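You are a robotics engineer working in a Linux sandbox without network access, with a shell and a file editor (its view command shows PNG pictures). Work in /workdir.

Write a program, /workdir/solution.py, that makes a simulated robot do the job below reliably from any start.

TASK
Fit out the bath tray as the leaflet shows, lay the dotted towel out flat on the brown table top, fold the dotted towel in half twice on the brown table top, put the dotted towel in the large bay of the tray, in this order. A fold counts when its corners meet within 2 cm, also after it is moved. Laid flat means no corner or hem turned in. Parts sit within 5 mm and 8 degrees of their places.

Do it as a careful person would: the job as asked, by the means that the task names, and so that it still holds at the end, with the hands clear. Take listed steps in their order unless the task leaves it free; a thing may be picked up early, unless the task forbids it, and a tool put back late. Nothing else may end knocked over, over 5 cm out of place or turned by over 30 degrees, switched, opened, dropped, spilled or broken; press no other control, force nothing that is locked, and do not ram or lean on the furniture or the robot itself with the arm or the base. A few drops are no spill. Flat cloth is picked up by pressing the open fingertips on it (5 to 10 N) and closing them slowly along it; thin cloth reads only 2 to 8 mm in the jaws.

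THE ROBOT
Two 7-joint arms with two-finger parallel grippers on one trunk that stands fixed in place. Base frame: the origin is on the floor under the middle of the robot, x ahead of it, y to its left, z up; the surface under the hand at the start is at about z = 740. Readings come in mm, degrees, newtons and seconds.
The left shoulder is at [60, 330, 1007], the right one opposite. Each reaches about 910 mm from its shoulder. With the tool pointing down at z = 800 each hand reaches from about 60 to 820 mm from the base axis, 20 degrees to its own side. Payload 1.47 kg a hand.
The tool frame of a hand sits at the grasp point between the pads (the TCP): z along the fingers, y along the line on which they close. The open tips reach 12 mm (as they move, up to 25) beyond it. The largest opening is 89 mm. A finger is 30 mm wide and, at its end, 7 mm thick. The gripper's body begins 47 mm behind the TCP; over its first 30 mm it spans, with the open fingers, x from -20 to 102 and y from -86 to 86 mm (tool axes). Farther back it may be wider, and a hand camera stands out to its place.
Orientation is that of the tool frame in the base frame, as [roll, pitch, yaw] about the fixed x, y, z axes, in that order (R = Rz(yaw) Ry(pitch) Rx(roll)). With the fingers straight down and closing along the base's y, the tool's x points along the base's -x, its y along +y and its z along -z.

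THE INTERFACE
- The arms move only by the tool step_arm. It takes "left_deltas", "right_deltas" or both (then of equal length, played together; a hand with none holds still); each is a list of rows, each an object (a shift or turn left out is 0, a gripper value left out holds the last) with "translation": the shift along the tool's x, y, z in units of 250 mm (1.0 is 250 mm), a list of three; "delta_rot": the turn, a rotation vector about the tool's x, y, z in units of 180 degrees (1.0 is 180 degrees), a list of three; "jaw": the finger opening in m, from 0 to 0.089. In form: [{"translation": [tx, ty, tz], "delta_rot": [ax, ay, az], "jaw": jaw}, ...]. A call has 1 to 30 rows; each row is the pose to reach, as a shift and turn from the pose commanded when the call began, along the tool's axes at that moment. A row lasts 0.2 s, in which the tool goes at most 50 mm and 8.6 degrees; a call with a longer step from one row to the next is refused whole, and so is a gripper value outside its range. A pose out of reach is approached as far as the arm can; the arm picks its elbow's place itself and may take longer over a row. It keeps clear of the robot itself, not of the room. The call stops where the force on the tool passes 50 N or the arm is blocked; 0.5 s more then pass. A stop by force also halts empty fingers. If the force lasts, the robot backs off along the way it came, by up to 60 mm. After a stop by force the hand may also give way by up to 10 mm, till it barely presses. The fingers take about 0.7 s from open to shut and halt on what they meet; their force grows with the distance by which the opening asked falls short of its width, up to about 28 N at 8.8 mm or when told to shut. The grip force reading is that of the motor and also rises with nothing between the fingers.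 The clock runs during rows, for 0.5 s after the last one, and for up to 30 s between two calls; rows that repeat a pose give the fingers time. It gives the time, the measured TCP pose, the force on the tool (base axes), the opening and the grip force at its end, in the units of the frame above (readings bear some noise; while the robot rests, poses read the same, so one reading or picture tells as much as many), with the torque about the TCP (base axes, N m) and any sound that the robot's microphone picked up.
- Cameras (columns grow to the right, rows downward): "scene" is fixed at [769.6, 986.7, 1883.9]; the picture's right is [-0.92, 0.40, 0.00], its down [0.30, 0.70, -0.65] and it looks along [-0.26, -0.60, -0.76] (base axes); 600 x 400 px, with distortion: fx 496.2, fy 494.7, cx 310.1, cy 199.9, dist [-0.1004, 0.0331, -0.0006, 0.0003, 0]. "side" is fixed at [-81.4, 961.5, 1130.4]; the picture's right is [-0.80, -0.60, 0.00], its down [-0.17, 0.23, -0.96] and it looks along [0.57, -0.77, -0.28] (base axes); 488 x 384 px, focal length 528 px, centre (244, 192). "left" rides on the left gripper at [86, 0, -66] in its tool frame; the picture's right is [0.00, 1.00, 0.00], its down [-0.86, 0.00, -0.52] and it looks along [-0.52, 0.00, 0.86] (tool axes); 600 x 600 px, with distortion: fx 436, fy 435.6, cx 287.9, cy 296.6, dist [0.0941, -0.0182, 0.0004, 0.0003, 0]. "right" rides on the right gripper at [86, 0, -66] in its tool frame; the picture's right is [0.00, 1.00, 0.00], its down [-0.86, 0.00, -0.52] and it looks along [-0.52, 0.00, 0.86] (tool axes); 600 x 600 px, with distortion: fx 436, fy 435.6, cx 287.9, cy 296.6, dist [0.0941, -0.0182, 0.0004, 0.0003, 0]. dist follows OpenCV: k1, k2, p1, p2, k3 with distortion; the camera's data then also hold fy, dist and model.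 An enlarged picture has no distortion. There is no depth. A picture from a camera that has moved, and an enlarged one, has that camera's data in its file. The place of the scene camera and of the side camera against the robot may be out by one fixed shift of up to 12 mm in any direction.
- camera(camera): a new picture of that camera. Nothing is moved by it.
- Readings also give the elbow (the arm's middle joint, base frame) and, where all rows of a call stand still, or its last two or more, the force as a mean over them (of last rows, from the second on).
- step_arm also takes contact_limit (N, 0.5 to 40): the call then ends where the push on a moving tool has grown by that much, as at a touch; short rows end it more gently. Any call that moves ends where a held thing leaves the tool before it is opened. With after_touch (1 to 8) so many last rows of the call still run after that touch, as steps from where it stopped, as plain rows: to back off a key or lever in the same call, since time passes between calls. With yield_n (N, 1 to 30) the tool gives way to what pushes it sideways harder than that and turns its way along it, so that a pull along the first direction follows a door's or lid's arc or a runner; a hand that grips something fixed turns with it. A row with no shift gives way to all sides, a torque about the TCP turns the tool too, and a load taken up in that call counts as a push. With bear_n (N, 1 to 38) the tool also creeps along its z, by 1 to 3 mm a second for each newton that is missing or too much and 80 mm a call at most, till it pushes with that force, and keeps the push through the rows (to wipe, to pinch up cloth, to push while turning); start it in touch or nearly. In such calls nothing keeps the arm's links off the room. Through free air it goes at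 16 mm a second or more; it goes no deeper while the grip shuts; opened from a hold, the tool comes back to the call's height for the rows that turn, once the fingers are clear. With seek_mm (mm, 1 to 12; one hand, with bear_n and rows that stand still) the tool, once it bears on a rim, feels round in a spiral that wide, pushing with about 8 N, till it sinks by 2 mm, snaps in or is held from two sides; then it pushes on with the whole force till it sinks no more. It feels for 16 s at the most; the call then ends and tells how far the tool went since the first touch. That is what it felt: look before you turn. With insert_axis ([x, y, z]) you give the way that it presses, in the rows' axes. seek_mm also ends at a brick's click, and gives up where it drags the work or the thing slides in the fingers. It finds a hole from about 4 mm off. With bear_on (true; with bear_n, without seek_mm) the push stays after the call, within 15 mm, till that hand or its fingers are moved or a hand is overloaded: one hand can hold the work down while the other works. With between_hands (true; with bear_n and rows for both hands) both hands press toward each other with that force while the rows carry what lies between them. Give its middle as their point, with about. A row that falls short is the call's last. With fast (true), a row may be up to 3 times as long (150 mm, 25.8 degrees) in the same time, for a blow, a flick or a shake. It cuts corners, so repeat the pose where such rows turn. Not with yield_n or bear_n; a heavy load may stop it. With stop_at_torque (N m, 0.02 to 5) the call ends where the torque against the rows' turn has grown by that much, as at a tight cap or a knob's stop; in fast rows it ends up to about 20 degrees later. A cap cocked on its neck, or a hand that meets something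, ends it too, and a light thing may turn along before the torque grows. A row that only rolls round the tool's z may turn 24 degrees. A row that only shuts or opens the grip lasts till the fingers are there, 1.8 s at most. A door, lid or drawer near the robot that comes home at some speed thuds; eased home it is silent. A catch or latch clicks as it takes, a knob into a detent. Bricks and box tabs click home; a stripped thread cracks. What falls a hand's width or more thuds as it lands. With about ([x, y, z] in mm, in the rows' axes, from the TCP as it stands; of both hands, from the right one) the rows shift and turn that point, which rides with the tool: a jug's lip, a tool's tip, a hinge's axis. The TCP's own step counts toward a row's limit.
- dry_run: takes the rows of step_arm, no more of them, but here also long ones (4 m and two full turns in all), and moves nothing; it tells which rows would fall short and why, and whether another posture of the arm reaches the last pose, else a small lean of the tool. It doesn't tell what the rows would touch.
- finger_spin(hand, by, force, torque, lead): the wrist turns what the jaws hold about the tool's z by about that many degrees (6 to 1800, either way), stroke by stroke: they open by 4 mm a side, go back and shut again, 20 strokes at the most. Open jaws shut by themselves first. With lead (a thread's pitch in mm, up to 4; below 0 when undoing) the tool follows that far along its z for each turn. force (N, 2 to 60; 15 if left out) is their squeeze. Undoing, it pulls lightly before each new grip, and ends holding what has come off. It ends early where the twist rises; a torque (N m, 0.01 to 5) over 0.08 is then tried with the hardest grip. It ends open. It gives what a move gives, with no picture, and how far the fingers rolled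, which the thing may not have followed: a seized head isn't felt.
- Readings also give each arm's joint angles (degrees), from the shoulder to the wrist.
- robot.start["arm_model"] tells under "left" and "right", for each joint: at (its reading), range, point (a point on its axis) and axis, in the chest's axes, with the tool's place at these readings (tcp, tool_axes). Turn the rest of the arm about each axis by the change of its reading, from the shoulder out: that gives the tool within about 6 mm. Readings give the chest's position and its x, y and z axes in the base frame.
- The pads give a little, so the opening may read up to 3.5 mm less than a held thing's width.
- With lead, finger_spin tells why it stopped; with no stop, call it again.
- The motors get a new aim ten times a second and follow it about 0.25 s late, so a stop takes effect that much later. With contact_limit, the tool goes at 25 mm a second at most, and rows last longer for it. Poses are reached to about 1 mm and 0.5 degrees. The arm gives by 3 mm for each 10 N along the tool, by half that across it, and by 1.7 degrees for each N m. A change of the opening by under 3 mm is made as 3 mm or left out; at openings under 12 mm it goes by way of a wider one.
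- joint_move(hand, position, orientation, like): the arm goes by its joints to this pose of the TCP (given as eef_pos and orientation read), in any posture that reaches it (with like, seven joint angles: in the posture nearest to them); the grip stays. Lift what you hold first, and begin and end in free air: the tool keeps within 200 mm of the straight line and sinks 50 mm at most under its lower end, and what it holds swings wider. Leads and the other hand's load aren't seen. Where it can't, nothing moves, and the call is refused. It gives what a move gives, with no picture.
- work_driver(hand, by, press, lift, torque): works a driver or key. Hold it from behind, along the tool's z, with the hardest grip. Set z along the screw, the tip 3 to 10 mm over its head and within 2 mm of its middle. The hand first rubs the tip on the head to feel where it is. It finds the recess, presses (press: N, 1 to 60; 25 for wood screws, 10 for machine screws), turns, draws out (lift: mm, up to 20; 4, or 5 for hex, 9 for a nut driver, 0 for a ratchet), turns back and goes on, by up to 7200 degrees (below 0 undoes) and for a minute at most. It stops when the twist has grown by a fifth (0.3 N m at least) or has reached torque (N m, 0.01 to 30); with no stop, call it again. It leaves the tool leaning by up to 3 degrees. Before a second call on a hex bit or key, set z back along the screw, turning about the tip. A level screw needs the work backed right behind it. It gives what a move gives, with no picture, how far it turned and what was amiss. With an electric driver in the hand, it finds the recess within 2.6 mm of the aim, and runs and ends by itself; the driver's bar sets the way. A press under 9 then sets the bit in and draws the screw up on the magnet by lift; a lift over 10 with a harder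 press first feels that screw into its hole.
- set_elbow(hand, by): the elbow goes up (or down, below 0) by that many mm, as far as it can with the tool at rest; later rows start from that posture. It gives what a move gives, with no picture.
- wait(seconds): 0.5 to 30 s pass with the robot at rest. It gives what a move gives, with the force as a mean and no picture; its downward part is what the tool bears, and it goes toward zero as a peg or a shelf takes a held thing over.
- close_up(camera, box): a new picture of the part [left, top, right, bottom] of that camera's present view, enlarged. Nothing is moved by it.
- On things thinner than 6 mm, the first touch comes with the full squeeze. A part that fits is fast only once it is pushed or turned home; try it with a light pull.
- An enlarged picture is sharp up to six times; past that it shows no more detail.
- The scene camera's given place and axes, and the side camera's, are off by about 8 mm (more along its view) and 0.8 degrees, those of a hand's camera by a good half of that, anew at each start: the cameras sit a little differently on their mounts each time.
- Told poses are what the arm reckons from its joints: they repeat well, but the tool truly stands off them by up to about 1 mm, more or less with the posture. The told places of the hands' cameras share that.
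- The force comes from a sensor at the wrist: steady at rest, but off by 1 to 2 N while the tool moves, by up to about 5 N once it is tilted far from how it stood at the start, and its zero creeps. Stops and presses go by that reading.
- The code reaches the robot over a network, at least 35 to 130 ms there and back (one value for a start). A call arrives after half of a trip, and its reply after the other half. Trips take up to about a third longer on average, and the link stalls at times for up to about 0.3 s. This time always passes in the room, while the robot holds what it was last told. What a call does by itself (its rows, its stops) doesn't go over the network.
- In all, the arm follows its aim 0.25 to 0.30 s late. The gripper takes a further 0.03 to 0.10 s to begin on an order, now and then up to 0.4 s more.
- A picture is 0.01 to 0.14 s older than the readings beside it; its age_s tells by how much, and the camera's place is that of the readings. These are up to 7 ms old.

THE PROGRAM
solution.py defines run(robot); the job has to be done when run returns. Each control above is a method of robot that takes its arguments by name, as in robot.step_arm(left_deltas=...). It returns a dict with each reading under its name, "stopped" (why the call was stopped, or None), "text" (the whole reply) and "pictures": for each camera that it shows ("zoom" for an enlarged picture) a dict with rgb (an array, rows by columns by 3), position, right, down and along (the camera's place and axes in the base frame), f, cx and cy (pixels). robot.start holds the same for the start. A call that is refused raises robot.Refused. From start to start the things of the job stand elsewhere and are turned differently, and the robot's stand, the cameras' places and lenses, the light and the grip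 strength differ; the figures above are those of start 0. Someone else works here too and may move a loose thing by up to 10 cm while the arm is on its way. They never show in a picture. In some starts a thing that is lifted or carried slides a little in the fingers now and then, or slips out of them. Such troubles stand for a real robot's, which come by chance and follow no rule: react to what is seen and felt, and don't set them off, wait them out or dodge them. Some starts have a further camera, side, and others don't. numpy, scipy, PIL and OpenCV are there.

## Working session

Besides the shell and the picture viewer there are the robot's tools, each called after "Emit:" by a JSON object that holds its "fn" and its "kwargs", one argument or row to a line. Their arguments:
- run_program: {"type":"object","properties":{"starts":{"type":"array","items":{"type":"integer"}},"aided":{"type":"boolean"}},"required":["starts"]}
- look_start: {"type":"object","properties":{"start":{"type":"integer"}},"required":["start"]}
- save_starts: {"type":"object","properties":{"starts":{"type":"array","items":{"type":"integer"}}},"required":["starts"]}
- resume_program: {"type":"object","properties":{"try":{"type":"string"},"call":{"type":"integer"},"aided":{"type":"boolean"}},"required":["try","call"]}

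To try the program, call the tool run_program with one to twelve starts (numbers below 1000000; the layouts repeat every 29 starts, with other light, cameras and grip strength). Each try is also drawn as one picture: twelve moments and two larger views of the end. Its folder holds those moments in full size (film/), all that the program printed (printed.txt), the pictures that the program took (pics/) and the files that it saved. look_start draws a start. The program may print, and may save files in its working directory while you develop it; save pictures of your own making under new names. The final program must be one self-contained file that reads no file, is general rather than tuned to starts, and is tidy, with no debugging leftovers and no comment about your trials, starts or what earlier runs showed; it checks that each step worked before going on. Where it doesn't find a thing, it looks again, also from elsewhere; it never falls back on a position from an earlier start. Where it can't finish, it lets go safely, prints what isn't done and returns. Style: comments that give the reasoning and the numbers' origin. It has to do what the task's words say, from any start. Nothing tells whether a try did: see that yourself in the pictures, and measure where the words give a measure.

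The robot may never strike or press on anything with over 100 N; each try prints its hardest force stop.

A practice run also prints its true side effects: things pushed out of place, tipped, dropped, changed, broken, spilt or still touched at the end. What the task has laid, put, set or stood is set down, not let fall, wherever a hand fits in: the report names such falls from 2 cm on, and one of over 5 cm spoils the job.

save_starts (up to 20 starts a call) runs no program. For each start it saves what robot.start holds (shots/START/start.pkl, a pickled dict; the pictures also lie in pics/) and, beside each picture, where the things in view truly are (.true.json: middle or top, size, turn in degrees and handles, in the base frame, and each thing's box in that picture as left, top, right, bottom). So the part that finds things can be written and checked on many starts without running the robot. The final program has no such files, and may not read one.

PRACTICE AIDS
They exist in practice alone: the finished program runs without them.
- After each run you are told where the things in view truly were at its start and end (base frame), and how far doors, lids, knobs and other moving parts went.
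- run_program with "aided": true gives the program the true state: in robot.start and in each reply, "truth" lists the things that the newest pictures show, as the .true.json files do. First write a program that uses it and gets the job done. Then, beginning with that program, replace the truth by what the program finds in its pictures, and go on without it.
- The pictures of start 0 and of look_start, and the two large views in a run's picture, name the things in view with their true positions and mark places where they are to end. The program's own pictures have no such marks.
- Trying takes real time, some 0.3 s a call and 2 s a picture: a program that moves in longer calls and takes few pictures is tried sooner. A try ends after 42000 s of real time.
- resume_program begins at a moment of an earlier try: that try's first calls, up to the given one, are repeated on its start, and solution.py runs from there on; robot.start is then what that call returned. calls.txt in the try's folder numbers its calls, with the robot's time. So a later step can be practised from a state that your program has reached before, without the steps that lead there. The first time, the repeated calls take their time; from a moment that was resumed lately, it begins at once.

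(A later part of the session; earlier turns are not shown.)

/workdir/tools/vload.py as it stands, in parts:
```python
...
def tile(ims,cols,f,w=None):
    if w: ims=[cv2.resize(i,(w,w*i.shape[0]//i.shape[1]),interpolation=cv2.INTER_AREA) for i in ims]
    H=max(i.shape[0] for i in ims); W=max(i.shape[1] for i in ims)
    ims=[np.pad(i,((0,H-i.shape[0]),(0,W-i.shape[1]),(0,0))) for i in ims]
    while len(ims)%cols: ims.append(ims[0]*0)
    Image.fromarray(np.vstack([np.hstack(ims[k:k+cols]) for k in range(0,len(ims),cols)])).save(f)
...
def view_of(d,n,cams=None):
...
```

Emit:
{"fn": "run_program", "kwargs": {
  "starts": [5,6,8,11,12,13,15,18,19,25,27,28],
  "aided": true
}}

```text
start 5: the program ran to its end; ended at 331 s after 168 calls; force stops 0; side effects: tenugui is still touched; picture: runs/012_start5/film.png
truly, at the start (base frame, mm): bottle stand middle [411.0, 204.0, 765.0], turned 11.0 degrees; small shampoo bottle middle [676.0, 238.0, 785.0], turned 55.0 degrees; small conditioner bottle middle [750.0, 292.0, 785.0], turned -127.0 degrees; small body wash bottle middle [470.0, 394.0, 785.0], turned -3.0 degrees; blue soap dish middle [787.0, 185.0, 765.0], turned 159.0 degrees; yuzu soap middle [544.0, 242.0, 753.0], turned -62.0 degrees; dotted towel middle [601.0, -38.0, 762.0], its own corners [[603.0, -34.0, 741.0], [717.0, -81.0, 748.0], [509.0, -25.0, 756.0], [437.0, -36.0, 741.0]], 21% lying open; brown table top top [690.0, -100.0, 740.0], turned -90.0 degrees; large bay of the tray top [525.0, -430.0, 746.0], turned -90.0 degrees; cypress bath tray middle [525.0, -400.0, 761.0], turned -90.0 degrees
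truly, at the end (base frame, mm): bottle stand middle [565.0, 494.0, 765.0], turned 50.0 degrees; small shampoo bottle middle [406.0, 494.0, 785.0], turned 89.0 degrees; small conditioner bottle middle [750.0, 292.0, 785.0], turned -127.0 degrees; small body wash bottle middle [470.0, 394.0, 785.0], turned -3.0 degrees; blue soap dish middle [787.0, 185.0, 765.0], turned 159.0 degrees; yuzu soap middle [726.0, 492.0, 753.0], turned -38.0 degrees; dotted towel middle [589.0, 177.0, 746.0], its own corners [[492.0, 124.0, 749.0], [648.0, -47.0, 752.0], [395.0, 256.0, 741.0], [668.0, 399.0, 741.0]], 58% lying open; brown table top top [690.0, -100.0, 740.0], turned -90.0 degrees; large bay of the tray top [525.0, -430.0, 746.0], turned -90.0 degrees; leaflet middle [831.0, -125.0, 873.0], turned -91.0 degrees; cypress bath tray middle [525.0, -400.0, 761.0], turned -90.0 degrees
EXC

start 6: the program ran to its end; ended at 317 s after 164 calls; force stops 0; side effects: bt rack on the floor; picture: runs/012_start6/film.png
truly, at the start (base frame, mm): bottle stand middle [536.0, 101.0, 765.0], turned -159.0 degrees; small shampoo bottle middle [421.0, 362.0, 785.0], turned 38.0 degrees; small conditioner bottle middle [629.0, 18.0, 785.0], turned 41.0 degrees; small body wash bottle middle [432.0, 275.0, 785.0], turned 84.0 degrees; blue soap dish middle [586.0, 311.0, 765.0], turned -67.0 degrees; yuzu soap middle [787.0, 86.0, 753.0], turned 163.0 degrees; dotted towel middle [554.0, -69.0, 762.0], its own corners [[581.0, -65.0, 741.0], [678.0, -70.0, 751.0], [495.0, -84.0, 766.0], [406.0, -128.0, 742.0]], 22% lying open; brown table top top [690.0, -150.0, 740.0], turned -90.0 degrees; large bay of the tray top [525.0, -480.0, 746.0], turned -90.0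 degrees; cypress bath tray middle [525.0, -450.0, 761.0], turned -90.0 degrees; folded blue t-shirt middle [522.0, 925.0, 771.0], turned -89.0 degrees; folded blue t-shirt middle [525.0, 930.0, 750.0], turned -91.0 degrees
truly, at the end (base frame, mm): small shampoo bottle middle [421.0, 362.0, 785.0], turned 38.0 degrees; small conditioner bottle middle [406.0, 443.0, 785.0], turned 87.0 degrees; small body wash bottle middle [484.0, 442.0, 785.0], turned 107.0 degrees; blue soap dish middle [545.0, 354.0, 765.0], turned -65.0 degrees; yuzu soap middle [787.0, 86.0, 753.0], turned 163.0 degrees; dotted towel middle [522.0, 152.0, 743.0], its own corners [[683.0, 343.0, 755.0], [391.0, 357.0, 742.0], [366.0, -53.0, 745.0], [678.0, -30.0, 760.0]], 92% lying open; brown table top top [690.0, -150.0, 740.0], turned -90.0 degrees; large bay of the tray top [525.0, -480.0, 746.0], turned -90.0 degrees; leaflet middle [827.0, -294.0, 873.0], turned -81.0 degrees
EXC

start 8: the program ran to its end; ended at 352 s after 178 calls; force stops 0; side effects: tenugui is still touched; picture: runs/012_start8/film.png
truly, at the start (base frame, mm): bottle stand middle [500.0, 284.0, 765.0], turned 146.0 degrees; small shampoo bottle middle [674.0, 411.0, 785.0], turned 40.0 degrees; small conditioner bottle middle [461.0, 438.0, 785.0], turned 30.0 degrees; small body wash bottle middle [487.0, 169.0, 785.0], turned 22.0 degrees; blue soap dish middle [714.0, 187.0, 765.0], turned 42.0 degrees; yuzu soap middle [811.0, 355.0, 753.0], turned 67.0 degrees; dotted towel middle [611.0, 74.0, 760.0], its own corners [[627.0, 71.0, 741.0], [716.0, 4.0, 750.0], [524.0, 58.0, 756.0], [457.0, 75.0, 741.0]], 23% lying open; brown table top top [740.0, 0.0, 740.0], turned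 -90.0 degrees; large bay of the tray top [575.0, -330.0, 746.0], turned -90.0 degrees; cypress bath tray middle [575.0, -300.0, 761.0], turned -90.0 degrees
truly, at the end (base frame, mm): bottle stand middle [531.0, 261.0, 766.0], turned -34.0 degrees; small shampoo bottle middle [456.0, 592.0, 785.0], turned 66.0 degrees; small conditioner bottle middle [535.0, 592.0, 785.0], turned 44.0 degrees; small body wash bottle middle [614.0, 593.0, 785.0], turned 61.0 degrees; blue soap dish middle [496.0, 493.0, 765.0], turned 75.0 degrees; yuzu soap middle [811.0, 355.0, 753.0], turned 67.0 degrees; dotted towel middle [651.0, 170.0, 744.0], its own corners [[689.0, -66.0, 754.0], [570.0, 147.0, 741.0], [715.0, 406.0, 751.0], [501.0, 225.0, 777.0]], 54% lying open; brown table top top [740.0, 0.0, 740.0], turned -90.0 degrees; large bay of the tray top [575.0, -330.0, 746.0], turned -90.0 degrees; cypress bath tray middle [575.0, -300.0, 761.0], turned -90.0 degrees; leaflet middle [974.0, -102.0, 873.0], turned -89.0 degrees
EXC

start 11: the program ran to its end; ended at 388 s after 196 calls; force stops 0; side effects: none; picture: runs/012_start11/film.png
truly, at the start (base frame, mm): bottle stand middle [627.0, 204.0, 765.0], turned 131.0 degrees; small shampoo bottle middle [782.0, 295.0, 785.0], turned 104.0 degrees; small conditioner bottle middle [763.0, 149.0, 785.0], turned 34.0 degrees; small body wash bottle middle [485.0, 423.0, 785.0], turned 142.0 degrees; blue soap dish middle [682.0, 416.0, 765.0], turned 177.0 degrees; yuzu soap middle [579.0, 482.0, 753.0], turned 63.0 degrees; dotted towel middle [607.0, -31.0, 764.0], its own corners [[638.0, -24.0, 741.0], [700.0, -104.0, 748.0], [512.0, -16.0, 771.0], [461.0, -7.0, 741.0]], 19% lying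 open; brown table top top [740.0, -50.0, 740.0], turned -90.0 degrees; large bay of the tray top [575.0, -380.0, 746.0], turned -90.0 degrees; cypress bath tray middle [575.0, -350.0, 761.0], turned -90.0 degrees
truly, at the end (base frame, mm): bottle stand middle [456.0, 561.0, 740.0], turned 176.0 degrees; small shampoo bottle middle [782.0, 295.0, 785.0], turned 104.0 degrees; small conditioner bottle middle [763.0, 149.0, 785.0], turned 34.0 degrees; small body wash bottle middle [485.0, 423.0, 785.0], turned 142.0 degrees; blue soap dish middle [682.0, 416.0, 765.0], turned 177.0 degrees; yuzu soap middle [579.0, 482.0, 753.0], turned 63.0 degrees; dotted towel middle [575.0, 81.0, 741.0], its own corners [[726.0, -128.0, 741.0], [416.0, -111.0, 750.0], [420.0, 294.0, 741.0], [735.0, 273.0, 755.0]], 98% lying open; brown table top top [740.0, -50.0, 740.0], turned -90.0 degrees; large bay of the tray top [575.0, -380.0, 746.0], turned -90.0 degrees; cypress bath tray middle [575.0, -350.0, 761.0], turned -90.0 degrees
EXC

start 12: the program ran to its end; ended at 404 s after 191 calls; force stops 0; side effects: none; picture: runs/012_start12/film.png
truly, at the start (base frame, mm): bottle stand middle [481.0, 245.0, 765.0], turned 157.0 degrees; small shampoo bottle middle [471.0, 390.0, 785.0], turned 9.0 degrees; small conditioner bottle middle [711.0, 260.0, 785.0], turned -31.0 degrees; small body wash bottle middle [796.0, 383.0, 785.0], turned -74.0 degrees; blue soap dish middle [569.0, 394.0, 765.0], turned -91.0 degrees; yuzu soap middle [637.0, 216.0, 753.0], turned -176.0 degrees; dotted towel middle [572.0, 38.0, 760.0], its own corners [[589.0, 49.0, 741.0], [694.0, 27.0, 744.0], [485.0, -11.0, 768.0], [413.0, -6.0, 742.0]], 22% lying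 open; brown table top top [740.0, 0.0, 740.0], turned -90.0 degrees; large bay of the tray top [575.0, -330.0, 746.0], turned -90.0 degrees; cypress bath tray middle [575.0, -300.0, 761.0], turned -90.0 degrees
truly, at the end (base frame, mm): bottle stand middle [521.0, 219.0, 765.0], turned 157.0 degrees; small shampoo bottle middle [457.0, 593.0, 785.0], turned 34.0 degrees; small conditioner bottle middle [535.0, 593.0, 785.0], turned 4.0 degrees; small body wash bottle middle [796.0, 383.0, 785.0], turned -74.0 degrees; blue soap dish middle [495.0, 492.0, 765.0], turned -79.0 degrees; yuzu soap middle [615.0, 451.0, 753.0], turned -153.0 degrees; dotted towel middle [558.0, 137.0, 753.0], its own corners [[427.0, 336.0, 741.0], [700.0, 303.0, 757.0], [702.0, -70.0, 753.0], [455.0, 6.0, 742.0]], 86% lying open; brown table top top [740.0, 0.0, 740.0], turned -90.0 degrees; large bay of the tray top [575.0, -330.0, 746.0], turned -90.0 degrees; leaflet middle [881.0, -114.0, 873.0], turned -99.0 degrees; cypress bath tray middle [575.0, -300.0, 761.0], turned -90.0 degrees
EXC

start 13: the program ran to its end; ended at 333 s after 169 calls; force stops 0; side effects: tenugui is still touched; picture: runs/012_start13/film.png
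truly, at the start (base frame, mm): bottle stand middle [662.0, 353.0, 765.0], turned -160.0 degrees; small shampoo bottle middle [632.0, 150.0, 785.0], turned 17.0 degrees; small conditioner bottle middle [505.0, 346.0, 785.0], turned 101.0 degrees; small body wash bottle middle [566.0, 198.0, 785.0], turned 85.0 degrees; blue soap dish middle [469.0, 259.0, 765.0], turned -177.0 degrees; yuzu soap middle [709.0, 31.0, 753.0], turned -118.0 degrees; dotted towel middle [604.0, -65.0, 761.0], its own corners [[624.0, -74.0, 741.0], [692.0, -156.0, 756.0], [509.0, -42.0, 750.0], [454.0, -7.0, 742.0]], 22% lying open; brown table top top [740.0, -150.0, 740.0], turned -90.0 degrees; large bay of the tray top [575.0, -480.0, 746.0], turned -90.0 degrees; folded blue t-shirt middle [572.0, 925.0, 771.0], turned -89.0 degrees; folded blue t-shirt middle [575.0, 930.0, 750.0], turned -91.0 degrees; cypress bath tray middle [575.0, -450.0, 761.0], turned -90.0 degrees
truly, at the end (base frame, mm): bottle stand middle [662.0, 353.0, 765.0], turned -160.0 degrees; small shampoo bottle middle [456.0, 442.0, 785.0], turned 50.0 degrees; small conditioner bottle middle [505.0, 346.0, 785.0], turned 101.0 degrees; small body wash bottle middle [535.0, 442.0, 785.0], turned 113.0 degrees; blue soap dish middle [456.0, 253.0, 765.0], turned -178.0 degrees; yuzu soap middle [732.0, 28.0, 753.0], turned -119.0 degrees; dotted towel middle [564.0, -14.0, 744.0], its own corners [[717.0, -169.0, 757.0], [739.0, 106.0, 770.0], [418.0, 181.0, 745.0], [367.0, -125.0, 709.0]], 80% lying open; brown table top top [740.0, -150.0, 740.0], turned -90.0 degrees; large bay of the tray top [575.0, -480.0, 746.0], turned -90.0 degrees; leaflet middle [950.0, -122.0, 873.0], turned -93.0 degrees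; cypress bath tray middle [575.0, -450.0, 761.0], turned -90.0 degrees
EXC

start 15: the program ran to its end; ended at 356 s after 181 calls; force stops 0; side effects: tenugui is still touched; picture: runs/012_start15/film.png
truly, at the start (base frame, mm): bottle stand middle [554.0, 248.0, 765.0], turned 1.0 degrees; small shampoo bottle middle [398.0, 428.0, 785.0], turned -31.0 degrees; small conditioner bottle middle [573.0, 454.0, 785.0], turned -48.0 degrees; small body wash bottle middle [663.0, 452.0, 785.0], turned -42.0 degrees; blue soap dish middle [696.0, 353.0, 765.0], turned 69.0 degrees; yuzu soap middle [400.0, 212.0, 753.0], turned -24.0 degrees; dotted towel middle [575.0, 34.0, 761.0], its own corners [[593.0, 33.0, 741.0], [662.0, -45.0, 744.0], [471.0, 23.0, 771.0], [419.0, 50.0, 742.0]], 22% lying open; brown table top top [690.0, 0.0, 740.0], turned -90.0 degrees; large bay of the tray top [525.0, -330.0, 746.0], turned -90.0 degrees; cypress bath tray middle [525.0, -300.0, 761.0], turned -90.0 degrees
truly, at the end (base frame, mm): bottle stand middle [706.0, 574.0, 765.0], turned 32.0 degrees; small shampoo bottle middle [406.0, 593.0, 785.0], turned -10.0 degrees; small conditioner bottle middle [485.0, 593.0, 785.0], turned -30.0 degrees; small body wash bottle middle [565.0, 593.0, 785.0], turned -25.0 degrees; blue soap dish middle [446.0, 494.0, 765.0], turned 89.0 degrees; yuzu soap middle [565.0, 493.0, 753.0], turned 13.0 degrees; dotted towel middle [565.0, 90.0, 748.0], its own corners [[671.0, 241.0, 746.0], [506.0, 161.0, 756.0], [424.0, -62.0, 741.0], [681.0, -65.0, 755.0]], 52% lying open; brown table top top [690.0, 0.0, 740.0], turned -90.0 degrees; large bay of the tray top [525.0, -330.0, 746.0], turned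 -90.0 degrees; leaflet middle [896.0, 105.0, 873.0], turned -94.0 degrees; cypress bath tray middle [525.0, -300.0, 761.0], turned -90.0 degrees
EXC

start 18: the program ran to its end; ended at 390 s after 194 calls; force stops 0; side effects: none; picture: runs/012_start18/film.png
truly, at the start (base frame, mm): bottle stand middle [439.0, 316.0, 765.0], turned -89.0 degrees; small shampoo bottle middle [423.0, 465.0, 785.0], turned 150.0 degrees; small conditioner bottle middle [429.0, 242.0, 785.0], turned 57.0 degrees; small body wash bottle middle [496.0, 414.0, 785.0], turned 30.0 degrees; blue soap dish middle [663.0, 318.0, 765.0], turned 67.0 degrees; yuzu soap middle [728.0, 462.0, 753.0], turned -159.0 degrees; dotted towel middle [564.0, 29.0, 760.0], its own corners [[571.0, 30.0, 741.0], [669.0, -25.0, 746.0], [464.0, 15.0, 760.0], [398.0, 48.0, 741.0]], 23% lying open; brown table top top [690.0, 0.0, 740.0], turned -90.0 degrees; large bay of the tray top [525.0, -330.0, 746.0], turned -90.0 degrees; cypress bath tray middle [525.0, -300.0, 761.0], turned -90.0 degrees
truly, at the end (base frame, mm): bottle stand middle [626.0, 592.0, 765.0], turned -60.0 degrees; small shampoo bottle middle [423.0, 465.0, 785.0], turned 150.0 degrees; small conditioner bottle middle [405.0, 593.0, 785.0], turned 114.0 degrees; small body wash bottle middle [485.0, 593.0, 785.0], turned 51.0 degrees; blue soap dish middle [535.0, 452.0, 765.0], turned 83.0 degrees; yuzu soap middle [725.0, 472.0, 753.0], turned -158.0 degrees; dotted towel middle [524.0, 124.0, 741.0], its own corners [[367.0, -88.0, 741.0], [675.0, -56.0, 741.0], [679.0, 321.0, 755.0], [380.0, 312.0, 760.0]], 97% lying open; brown table top top [690.0, 0.0, 740.0], turned -90.0 degrees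; large bay of the tray top [525.0, -330.0, 746.0], turned -90.0 degrees; leaflet middle [882.0, -51.0, 873.0], turned -90.0 degrees; cypress bath tray middle [525.0, -300.0, 761.0], turned -90.0 degrees
EXC

start 19: the program ran to its end; ended at 388 s after 184 calls; force stops 0; side effects: none; picture: runs/012_start19/film.png
truly, at the start (base frame, mm): bottle stand middle [560.0, 264.0, 765.0], turned 62.0 degrees; small shampoo bottle middle [463.0, 110.0, 785.0], turned -75.0 degrees; small conditioner bottle middle [756.0, 428.0, 785.0], turned -168.0 degrees; small body wash bottle middle [446.0, 312.0, 785.0], turned 171.0 degrees; blue soap dish middle [697.0, 240.0, 765.0], turned -165.0 degrees; yuzu soap middle [610.0, 385.0, 753.0], turned -116.0 degrees; dotted towel middle [615.0, 30.0, 760.0], its own corners [[628.0, 36.0, 741.0], [725.0, -12.0, 747.0], [557.0, 1.0, 755.0], [442.0, 10.0, 742.0]], 24% lying open; brown table top top [740.0, -100.0, 740.0], turned -90.0 degrees; large bay of the tray top [575.0, -430.0, 746.0], turned -90.0 degrees; folded blue t-shirt middle [572.0, 975.0, 771.0], turned -89.0 degrees; cypress bath tray middle [575.0, -400.0, 761.0], turned -90.0 degrees; folded blue t-shirt middle [575.0, 980.0, 750.0], turned -91.0 degrees
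truly, at the end (base frame, mm): bottle stand middle [455.0, 352.0, 765.0], turned 73.0 degrees; small shampoo bottle middle [456.0, 494.0, 785.0], turned -23.0 degrees; small conditioner bottle middle [756.0, 428.0, 785.0], turned -168.0 degrees; small body wash bottle middle [534.0, 493.0, 785.0], turned -167.0 degrees; blue soap dish middle [664.0, 493.0, 765.0], turned -141.0 degrees; yuzu soap middle [610.0, 385.0, 753.0], turned -116.0 degrees; dotted towel middle [641.0, 32.0, 746.0], its own corners [[648.0, 86.0, 741.0], [644.0, 147.0, 754.0], [710.0, -189.0, 771.0], [457.0, -66.0, 741.0]], 54% lying open; brown table top top [740.0, -100.0, 740.0], turned -90.0 degrees; large bay of the tray top [575.0, -430.0, 746.0], turned -90.0 degrees; leaflet middle [927.0, -47.0, 873.0], turned -96.0 degrees; cypress bath tray middle [575.0, -400.0, 761.0], turned -90.0 degrees
EXC

start 25: the program ran to its end; ended at 372 s after 192 calls; force stops 0; side effects: none; picture: runs/012_start25/film.png
truly, at the start (base frame, mm): bottle stand middle [565.0, 186.0, 765.0], turned -165.0 degrees; small shampoo bottle middle [419.0, 207.0, 785.0], turned -142.0 degrees; small conditioner bottle middle [685.0, 293.0, 785.0], turned -62.0 degrees; small body wash bottle middle [632.0, 432.0, 785.0], turned -107.0 degrees; blue soap dish middle [506.0, 409.0, 765.0], turned 161.0 degrees; yuzu soap middle [414.0, 436.0, 753.0], turned 176.0 degrees; dotted towel middle [595.0, 8.0, 761.0], its own corners [[604.0, 8.0, 741.0], [708.0, -49.0, 759.0], [502.0, -15.0, 742.0], [432.0, 18.0, 741.0]], 23% lying open; brown table top top [690.0, -50.0, 740.0], turned -90.0 degrees; large bay of the tray top [525.0, -380.0, 746.0], turned -90.0 degrees; cypress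 bath tray middle [525.0, -350.0, 761.0], turned -90.0 degrees
truly, at the end (base frame, mm): bottle stand middle [718.0, 548.0, 765.0], turned -131.0 degrees; small shampoo bottle middle [405.0, 542.0, 785.0], turned -92.0 degrees; small conditioner bottle middle [485.0, 543.0, 785.0], turned -32.0 degrees; small body wash bottle middle [634.0, 464.0, 756.0], turned -101.0 degrees; blue soap dish middle [536.0, 453.0, 765.0], turned 165.0 degrees; yuzu soap middle [412.0, 441.0, 753.0], turned 175.0 degrees; dotted towel middle [507.0, 195.0, 741.0], its own corners [[664.0, 396.0, 742.0], [349.0, 392.0, 741.0], [352.0, -12.0, 744.0], [662.0, 8.0, 751.0]], 98% lying open; brown table top top [690.0, -50.0, 740.0], turned -90.0 degrees; large bay of the tray top [525.0, -380.0, 746.0], turned -90.0 degrees; cypress bath tray middle [525.0, -350.0, 761.0], turned -90.0 degrees
EXC

start 27: the program ran to its end; ended at 364 s after 192 calls; force stops 1, the hardest at 88 N; side effects: none; picture: runs/012_start27/film.png
truly, at the start (base frame, mm): bottle stand middle [396.0, 211.0, 765.0], turned 149.0 degrees; small shampoo bottle middle [505.0, 110.0, 785.0], turned -110.0 degrees; small conditioner bottle middle [539.0, 45.0, 785.0], turned -49.0 degrees; small body wash bottle middle [355.0, 343.0, 785.0], turned 34.0 degrees; blue soap dish middle [721.0, 188.0, 765.0], turned 23.0 degrees; yuzu soap middle [560.0, 251.0, 753.0], turned -6.0 degrees; dotted towel middle [470.0, -108.0, 765.0], its own corners [[485.0, -97.0, 741.0], [575.0, -148.0, 747.0], [410.0, -86.0, 752.0], [314.0, -134.0, 741.0]], 20% lying open; brown table top top [640.0, -150.0, 740.0], turned -90.0 degrees; large bay of the tray top [475.0, -480.0, 746.0],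 turned -90.0 degrees; cypress bath tray middle [475.0, -450.0, 761.0], turned -90.0 degrees
truly, at the end (base frame, mm): bottle stand middle [576.0, 456.0, 741.0], turned -179.0 degrees; small shampoo bottle middle [354.0, 442.0, 785.0], turned -63.0 degrees; small conditioner bottle middle [436.0, 443.0, 785.0], turned -2.0 degrees; small body wash bottle middle [391.0, 301.0, 757.0], turned 39.0 degrees; blue soap dish middle [721.0, 188.0, 765.0], turned 23.0 degrees; yuzu soap middle [462.0, 308.0, 753.0], turned 6.0 degrees; dotted towel middle [503.0, 110.0, 743.0], its own corners [[644.0, -74.0, 756.0], [366.0, -67.0, 741.0], [358.0, 317.0, 741.0], [650.0, 297.0, 762.0]], 93% lying open; brown table top top [640.0, -150.0, 740.0], turned -90.0 degrees; large bay of the tray top [475.0, -480.0, 746.0], turned -90.0 degrees; cypress bath tray middle [475.0, -450.0, 761.0], turned -90.0 degrees
EXC

start 28: the program ran to its end; ended at 394 s after 195 calls; force stops 0; side effects: bt rack on the floor; tenugui is still touched; picture: runs/012_start28/film.png
truly, at the start (base frame, mm): bottle stand middle [500.0, 268.0, 765.0], turned 134.0 degrees; small shampoo bottle middle [482.0, 470.0, 785.0], turned -61.0 degrees; small conditioner bottle middle [587.0, 480.0, 785.0], turned -46.0 degrees; small body wash bottle middle [635.0, 394.0, 785.0], turned 164.0 degrees; blue soap dish middle [665.0, 196.0, 765.0], turned 12.0 degrees; yuzu soap middle [718.0, 367.0, 753.0], turned -165.0 degrees; dotted towel middle [634.0, 48.0, 760.0], its own corners [[650.0, 40.0, 741.0], [737.0, -28.0, 748.0], [542.0, 41.0, 742.0], [475.0, 86.0, 741.0]], 23% lying open; brown table top top [740.0, 0.0, 740.0], turned -90.0 degrees; large bay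 of the tray top [575.0, -330.0, 746.0], turned -90.0 degrees; cypress bath tray middle [575.0, -300.0, 761.0], turned -90.0 degrees
truly, at the end (base frame, mm): small shampoo bottle middle [482.0, 470.0, 785.0], turned -61.0 degrees; small conditioner bottle middle [587.0, 480.0, 785.0], turned -46.0 degrees; small body wash bottle middle [455.0, 593.0, 785.0], turned -169.0 degrees; blue soap dish middle [525.0, 543.0, 765.0], turned 49.0 degrees; yuzu soap middle [725.0, 452.0, 753.0], turned -158.0 degrees; dotted towel middle [520.0, 55.0, 732.0], its own corners [[371.0, -98.0, 658.0], [388.0, 212.0, 675.0], [693.0, 178.0, 752.0], [703.0, -83.0, 751.0]], 80% lying open; brown table top top [740.0, 0.0, 740.0], turned -90.0 degrees; large bay of the tray top [575.0, -330.0, 746.0], turned -90.0 degrees; leaflet middle [958.0, 9.0, 873.0], turned -86.0 degrees; cypress bath tray middle [575.0, -300.0, 761.0], turned -90.0 degrees
EXC
```

```bash
cd /workdir; cat tools/ctops.py; for s in 5 6 8 11 12 13 15 18 19 25 27 28; do echo "== $s: $(grep -E 'TOP|STRETCHED|Trying|PINCHED' runs/012_start$s/log.txt | sed -E 's/^\[[^]]*\] //; s/TOP spread view[0-9]+ area ([0-9.]+).*/| A\1/; s/STRETCHED ([0-9]+).*/S\1/; s/Trying again: (.{0,28}).*/!\1/; s/PINCHED //; s/left:/L/; s/right:/R/' | tr '\n' ' ')"; done
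```

```text
#!/usr/bin/env python3
"""ctops.py out cellw cols run starts... : the overviews with the tips found, one row per start"""
exec(open('/workdir/tools/cview.py').read())
out,w,cols,run=sys.argv[1],int(sys.argv[2]),int(sys.argv[3]),sys.argv[4]; ims=[]
for s in sys.argv[5:]:
    d=f'{run}_start{s}'; L=re.findall(r'TOP (\S+) view(\d+)',open(f'/workdir/runs/{d}/log.txt').read())
    L=[l for l in L if re.match(os.environ.get('TAG','.'),l[0])][int(os.environ.get('FROM',0)):]
    row=[cloth_im(view_of(d,int(n)),R={'fold1':200,'fold2':130,'stowed':150}.get(t,250),w=w,label=f'{s} {t} v{n}',show=False) for t,n in (L if 'PACK' in os.environ else L[:cols])]
    ims+=row+[np.zeros((w,w,3),np.uint8)]*(0 if 'PACK' in os.environ else cols-len(row))
tile(ims,cols,out)
== 5: | A0.227 {L2.8,R2.8} S439 | A0.619 {R1.6} !the move was stopped: stoppe | A0.313 {L2.5,R2.8} S354 | A0.979 {L3.1,R1.6} S341 | A1.017 {L2.5,R1.9} S250 | A0.839 {L3.1} S257 | A0.720 {L2.5} S441     Folder(cell).run(); print('TOP stowed view%d' % (_D['views'] - 1), _tw()) 
== 6: | A0.238 {L0.0,R2.7} {L3.1} S439 | A0.576 {L2.1} S349 | A1.065 {L2.1,R2.3} S333 | A1.067 {L2.1,R2.3} S349 | A1.063 !the towel has moved. | A1.058 !the towel has moved. | A1.059 {L2.1,R2.1} S349     Folder(cell).run(); print('TOP stowed view%d' % (_D['views'] - 1), _tw()) 
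== 8: | A0.250 {L3.7,R1.5} S438 | A0.624 {L3.3,R1.5} S373 | A0.807 {L3.7,R1.5} S365 | A0.845 {L3.3,R1.9} S268 | A0.824 !the right hand fell short. | A0.857 {L3.7,R2.2} S261 | A0.781 {L9.6} S440     Folder(cell).run(); print('TOP stowed view%d' % (_D['views'] - 1), _tw()) 
== 11: | A0.197 {L0.0,R0.0} {L0.0,R3.2} {L0.0} !the left hand does not get h | A0.202 !the towel has moved. | A0.203 {L0.0,R2.5} {L0.0} {L0.0} !the left hand does not get h | A0.204 {L6.1,R0.0} {R0.0} {R0.0} !the right hand does not get  | A0.212 {L3.2,R3.2} S365 | A0.510 {L2.2,R2.2} S395 | A1.062 {R0.0,L2.2} {R0.0} {R0.0} !the right hand does not get      Folder(cell).run(); print('TOP stowed view%d' % (_D['views'] - 1), _tw()) 
== 12: | A0.239 {L2.5,R2.5} S439 | A0.500 {L1.9} S230 | A0.513 {L1.9} S348 | A0.979 {L1.9,R2.8} S370 | A0.953 {L1.9,R2.5} S347 | A0.988 {L2.5,R2.5} S334 | A0.931 {L2.8,R1.6} S370     Folder(cell).run(); print('TOP stowed view%d' % (_D['views'] - 1), _tw()) 
== 13: | A0.234 {L2.7,R3.9} S439 | A0.574 {R1.5} S379 | A0.392 {L3.3,R2.1} S363 | A0.565 {L2.4,R2.1} S277 | A0.861 {L2.1} S286 | A0.875 {L2.7} S285 | A0.882 {L2.4} S290     Folder(cell).run(); print('TOP stowed view%d' % (_D['views'] - 1), _tw()) 
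== 15: | A0.230 {L2.3,R2.3} S440 | A0.605 {R2.0} S265 | A0.858 {L2.0} S440 | A0.524 {R2.3} S252 | A0.875 {R3.3} S292 | A0.580 {R2.3} S316 | A0.649 {R2.3} S298     Folder(cell).run(); print('TOP stowed view%d' % (_D['views'] - 1), _tw()) 
== 18: | A0.246 {L2.5,R2.0} S439 | A0.594 {L8.7} S342 | A1.012 {L2.0,R2.5} S378 | A1.021 {L2.5,R3.6} S351 | A1.041 {L2.0,R3.6} S364 | A1.066 {L1.7,R3.1} S350 | A1.052 {L2.0,R3.6} S362     Folder(cell).run(); print('TOP stowed view%d' % (_D['views'] - 1), _tw()) 
== 19: | A0.258 !the towel has moved. | A0.259 {L4.3,R2.5} S294 | A0.464 {L3.2,R5.8} S287 | A0.472 {L2.5,R5.0} S316 | A0.513 {L2.9,R2.2} S409 | A0.430 {L5.8,R2.2} S388 | A0.613 {L4.7,R2.9} S340     Folder(cell).run(); print('TOP stowed view%d' % (_D['views'] - 1), _tw()) 
== 25: | A0.255 {L3.7,R3.1} S174 | A0.334 {L0.0,R2.8} {L0.0} {L2.5} S238 | A0.479 {L1.9} S363 | A1.061 {L2.5,R2.5} S383 | A1.105 {L3.1,R2.5} S365 | A1.092 {L0.0,R2.5} {L1.9} S369 | A1.108 !the towel offers no place to     Folder(cell).run(); print('TOP stowed view%d' % (_D['views'] - 1), _tw()) 
== 27: | A0.221 {L2.7,R0.0} {R0.0} {R2.0} S325 | A0.604 {L2.3,R2.0} S347 | A0.906 !the move was stopped: stoppe | A0.898 {L2.0,R2.7} S363 | A1.062 {L3.1,R2.0} S351 | A1.049 {L2.7,R3.1} S353 | A1.054 !the move was stopped: stoppe     Folder(cell).run(); print('TOP stowed view%d' % (_D['views'] - 1), _tw()) 
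== 28: | A0.250 {L2.4,R0.0} {R2.0} S440 | A0.577 {L2.0} S352 | A1.033 {L2.0,R2.0} S347 | A1.041 {L2.8,R2.0} S364 | A1.052 {L2.0,R2.4} S362 | A1.062 {L2.4,R2.4} S347 | A1.052 {L2.4,R2.4} S250     Folder(cell).run(); print('TOP stowed view%d' % (_D['views'] - 1), _tw()) 
```

```bash
cd /workdir; python3 tools/ctops.py /tmp/v/a.png 285 7 012 5 6 8 12 18 25 28
```

```text
(no output)
```

View /tmp/v/a.png

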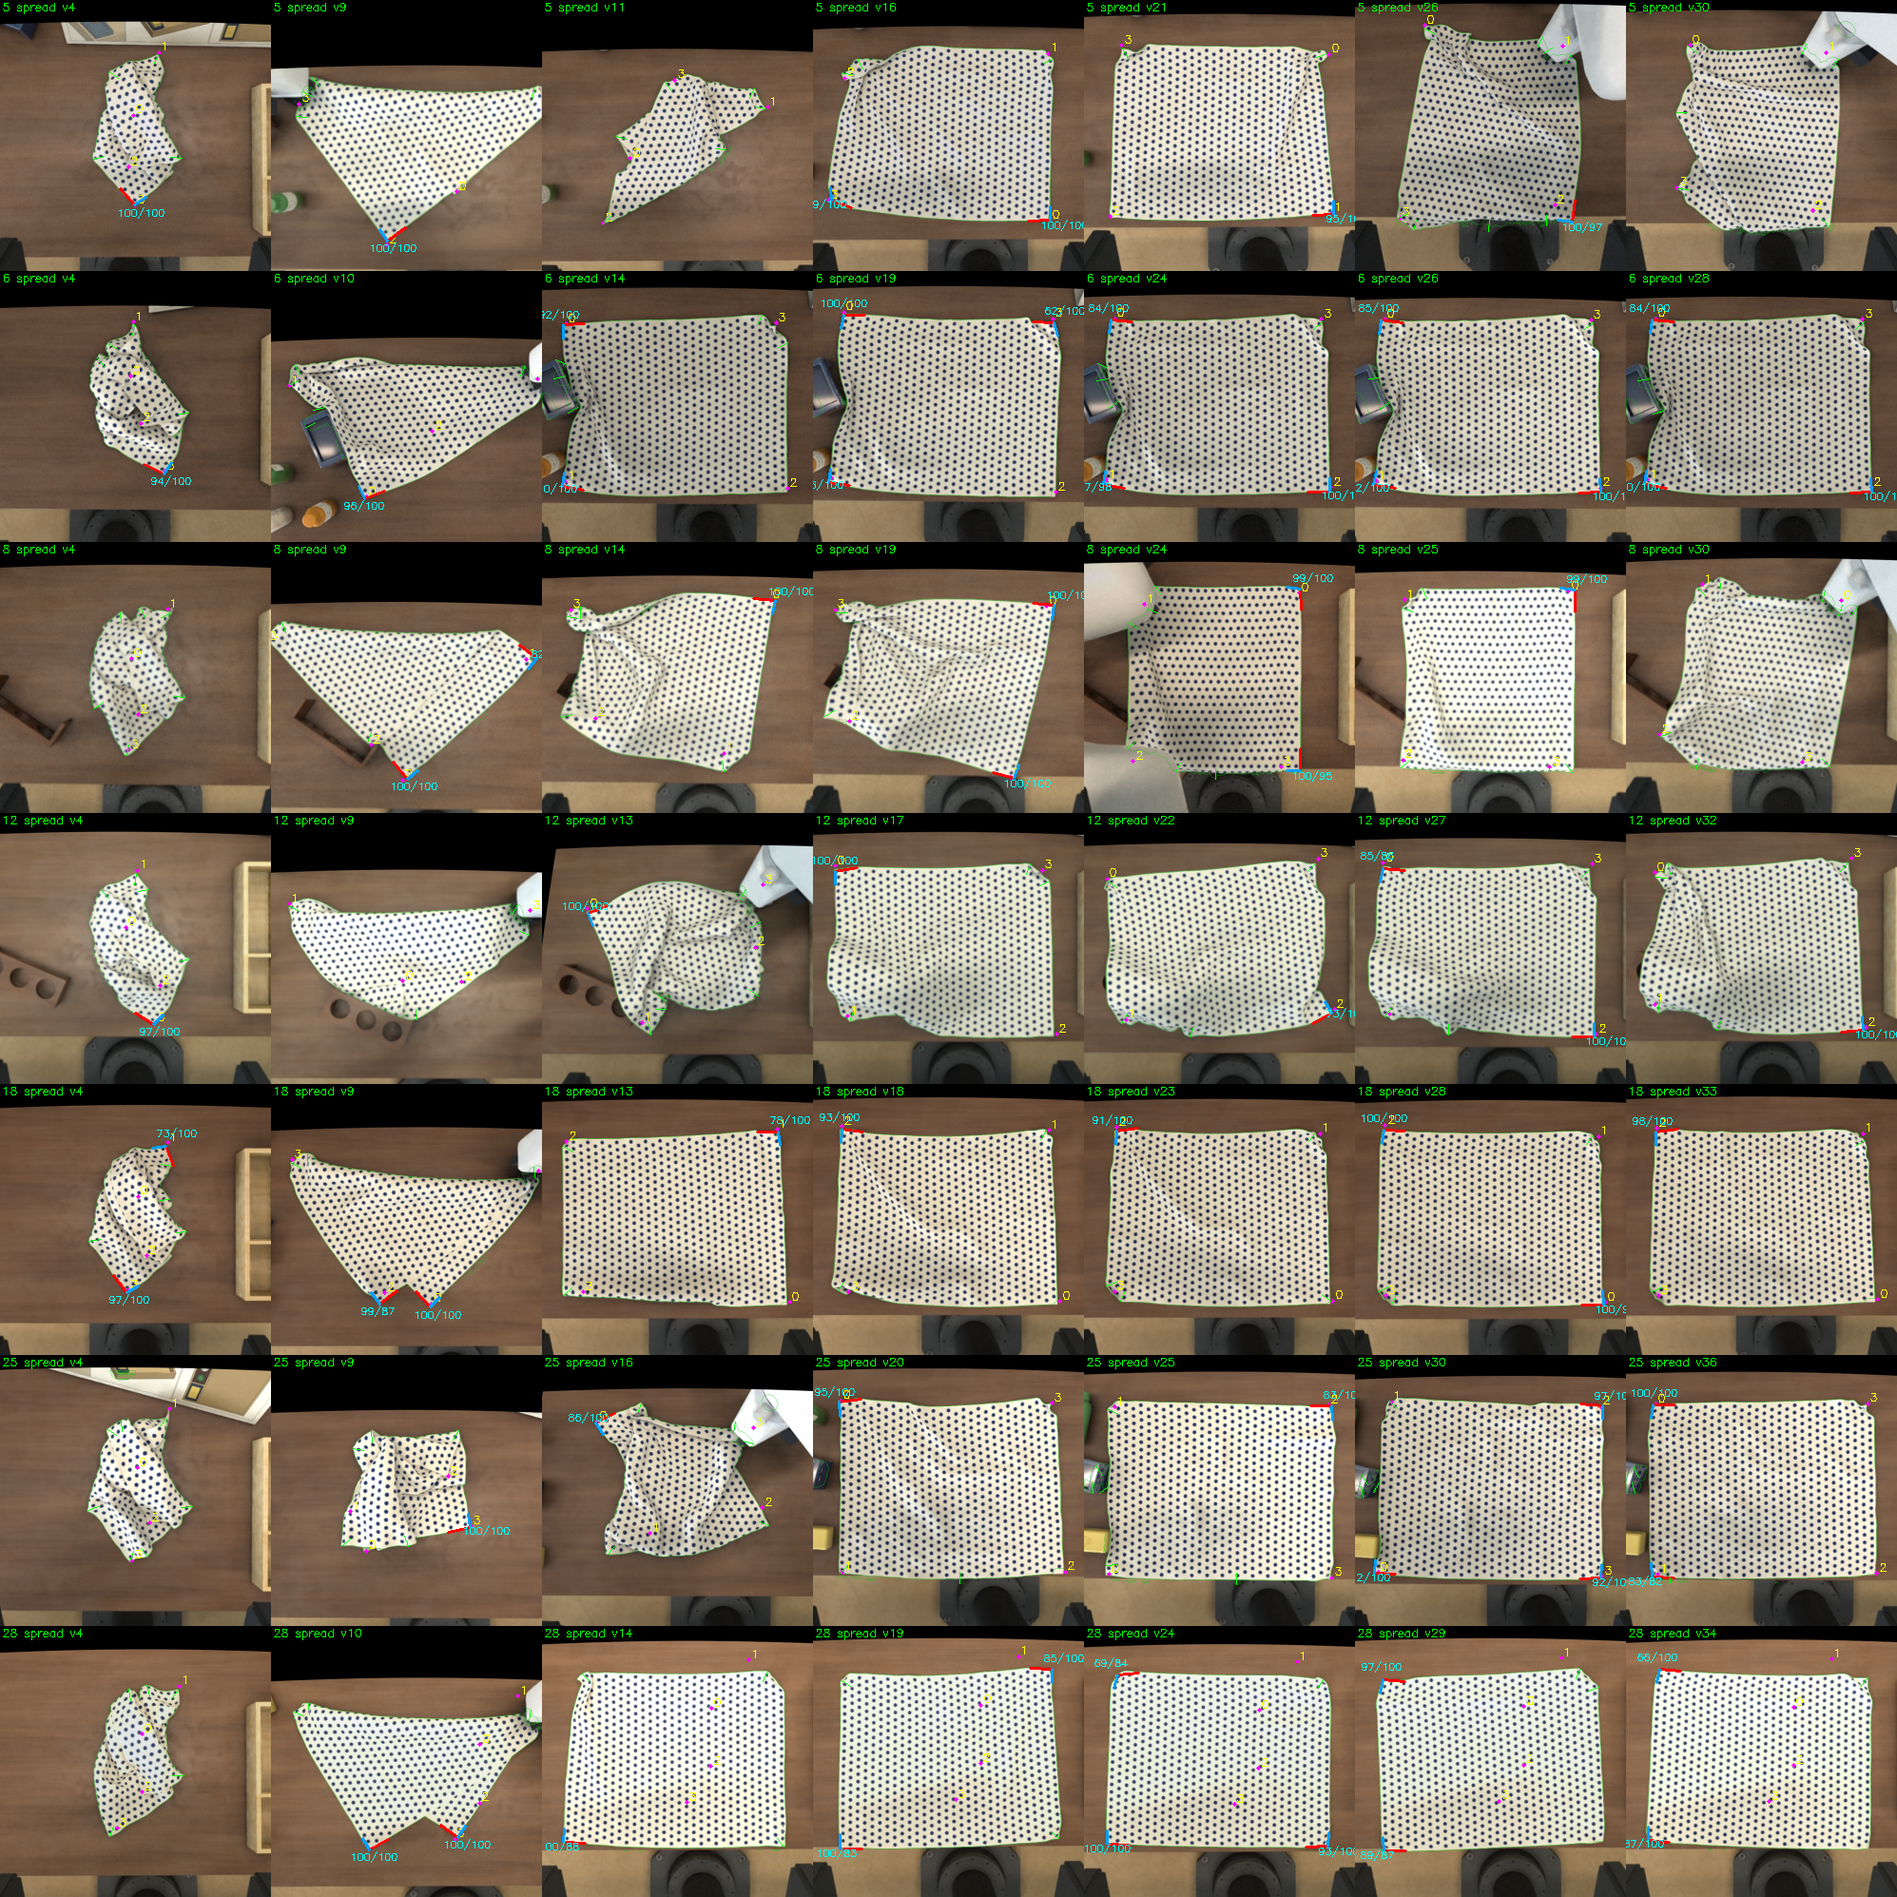

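```bash
cd /workdir; grep -E 'TOP|look|close_on|take|let_go' runs/012_start18/log.txt | cut -c1-210 | sed -n 14,60p
```

```text
[68 127s 793r]   look left view9
[68 127s 794r] TOP spread view9 area 0.594 [[414,133,741],[658,-62,747],[434,219,741],[681,391,741]] open 0.55 top 776.0  tips [<C- 408,135 a-1 s1.00 f1.0>,<C+ 414,229 a-11 s1.00 f0.9>,<pt 692,364 a180 s0.12 f1
[68 127s 794r] > take left:[<C+ 414,229 a-11 s1.00 f0.9>,-1] 36
[70 131s 851r]   look left view10
[70 131s 852r] > close_on [left:[<pt 421,216 a3 s0.13 f1.0>,-1] 36]
[79 150s 1076r]   look right view11
[80 150s 1079r]   look left view12
[82 155s 1142r] > let_go {left:[0.7,0.7],right:[0.7,-0.7]}
[87 168s 1214r]   look left view13
[87 168s 1214r] TOP spread view13 area 1.012 [[366,-95,741],[685,-71,744],[659,311,759],[385,288,741]] open 0.93 top 761.0  tips [<C+ 682,-74 a139 s0.79 f1.0>,<pt 380,323 a-47 s0.16 f1.0>,<pt 656,323 a-124 s0.1
[87 168s 1215r] > take left:[<pt 656,323 a-124 s0.11 f1.0>,-1] 36 right:[<C+ 682,-74 a139 s0.79 f1.0>,1] 36
[89 172s 1227r]   look left view14
[91 178s 1249r]   look right view15
[91 178s 1249r] > close_on [left:[<pt 654,326 a-121 s0.10 f1.0>,-1] 36,right:[<C+ 682,-74 a139 s0.79 f1.0>,1] 36]
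[101 200s 1456r]   look left view16
[102 200s 1459r]   look right view17
[104 204s 1503r] > let_go {left:[0.7,0.7],right:[0.7,-0.7]}
[109 215s 1546r]   look left view18
[109 215s 1547r] TOP spread view18 area 1.021 [[361,-79,741],[678,-59,741],[682,322,751],[382,309,750]] open 0.94 top 758.0  tips [<C- 679,325 a-143 s0.93 f1.0>,<pt 380,331 a-30 s0.13 f1.0>,<pt 678,-52 a152 s0.
[109 215s 1547r] > take left:[<C- 679,325 a-143 s0.93 f1.0>,-1] 36 right:[<pt 678,-52 a152 s0.11 f1.0>,1] 36
[111 219s 1558r]   look left view19
[113 224s 1572r]   look right view20
[113 224s 1572r] > close_on [left:[<C- 679,325 a-143 s0.93 f1.0>,-1] 36,right:[<C+ 676,-66 a129 s0.70 f1.0>,1] 36]
[123 245s 1781r]   look left view21
[124 245s 1785r]   look right view22
[126 250s 1868r] > let_go {left:[0.7,0.7],right:[0.7,-0.7]}
[131 260s 1928r]   look left view23
[131 260s 1929r] TOP spread view23 area 1.041 [[367,-88,741],[677,-64,741],[686,311,747],[390,309,760]] open 0.96 top 760.0  tips [<C- 681,313 a-136 s0.91 f1.0>,<pt 368,-83 a54 s0.15 f1.0>,<pt 678,-54 a146 s0.0
[131 260s 1930r] > take left:[<C- 681,313 a-136 s0.91 f1.0>,-1] 36 right:[<pt 678,-54 a146 s0.06 f1.0>,1] 36
[133 264s 1944r]   look left view24
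[135 269s 1958r]   look right view25
[135 269s 1958r] > close_on [left:[<C- 681,313 a-136 s0.91 f1.0>,-1] 36,right:[<pt 678,-59 a144 s0.09 f1.0>,1] 36]
[145 291s 2242r]   look left view26
[146 291s 2245r]   look right view27
[148 296s 2320r] > let_go {left:[0.7,0.7],right:[0.7,-0.7]}
[153 306s 2381r]   look left view28
[153 306s 2382r] TOP spread view28 area 1.066 [[367,-81,741],[674,-68,741],[694,326,743],[385,318,760]] open 0.98 top 760.0  tips [<C- 363,-76 a46 s1.00 f1.0>,<C- 685,329 a-140 s1.00 f1.0>,<pt 678,-55 a147 s0.0
[153 306s 2382r] > take left:[<C- 685,329 a-140 s1.00 f1.0>,-1] 36 right:[<pt 678,-55 a147 s0.07 f1.0>,1] 36
[155 311s 2401r]   look left view29
[157 315s 2418r]   look right view30
[157 315s 2418r] > close_on [left:[<C- 691,332 a-140 s0.99 f1.0>,-1] 36,right:[<pt 678,-61 a142 s0.08 f1.0>,1] 36]
[167 337s 2680r]   look left view31
[168 337s 2683r]   look right view32
[170 342s 2749r] > let_go {left:[0.7,0.7],right:[0.7,-0.7]}
[175 352s 2800r]   look left view33
[175 352s 2800r] TOP spread view33 area 1.052 [[366,-94,741],[673,-67,741],[680,313,748],[378,305,760]] open 0.97 top 760.0  tips [<C- 676,316 a-133 s0.98 f1.0>,<pt 659,-69 a123 s0.07 f1.0>,<pt 380,325 a-66 s0.
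[175 352s 2801r] > take left:[<C- 676,316 a-133 s0.98 f1.0>,-1] 36 right:[<pt 659,-69 a123 s0.07 f1.0>,1] 36
```

```bash
cd /workdir; cat > /tmp/a.py <<'E'
exec(open('/workdir/tools/cview.py').read())
ims=[]
for d,ns in (('012_start18',(14,15,16,17,19,20,21,22,24,25,29,30)),):
    for n in ns:
        v=view_of(d,n); im=v.rgb.astype(np.uint8)[60:500,80:520].copy(); cv2.putText(im,f'{n} {v.s["hand"]}',(5,20),0,.6,(0,255,0),2); ims.append(im)
tile(ims,4,'/tmp/v/a.png',400)
E
python3 /tmp/a.py
```

```text
(no output)
```

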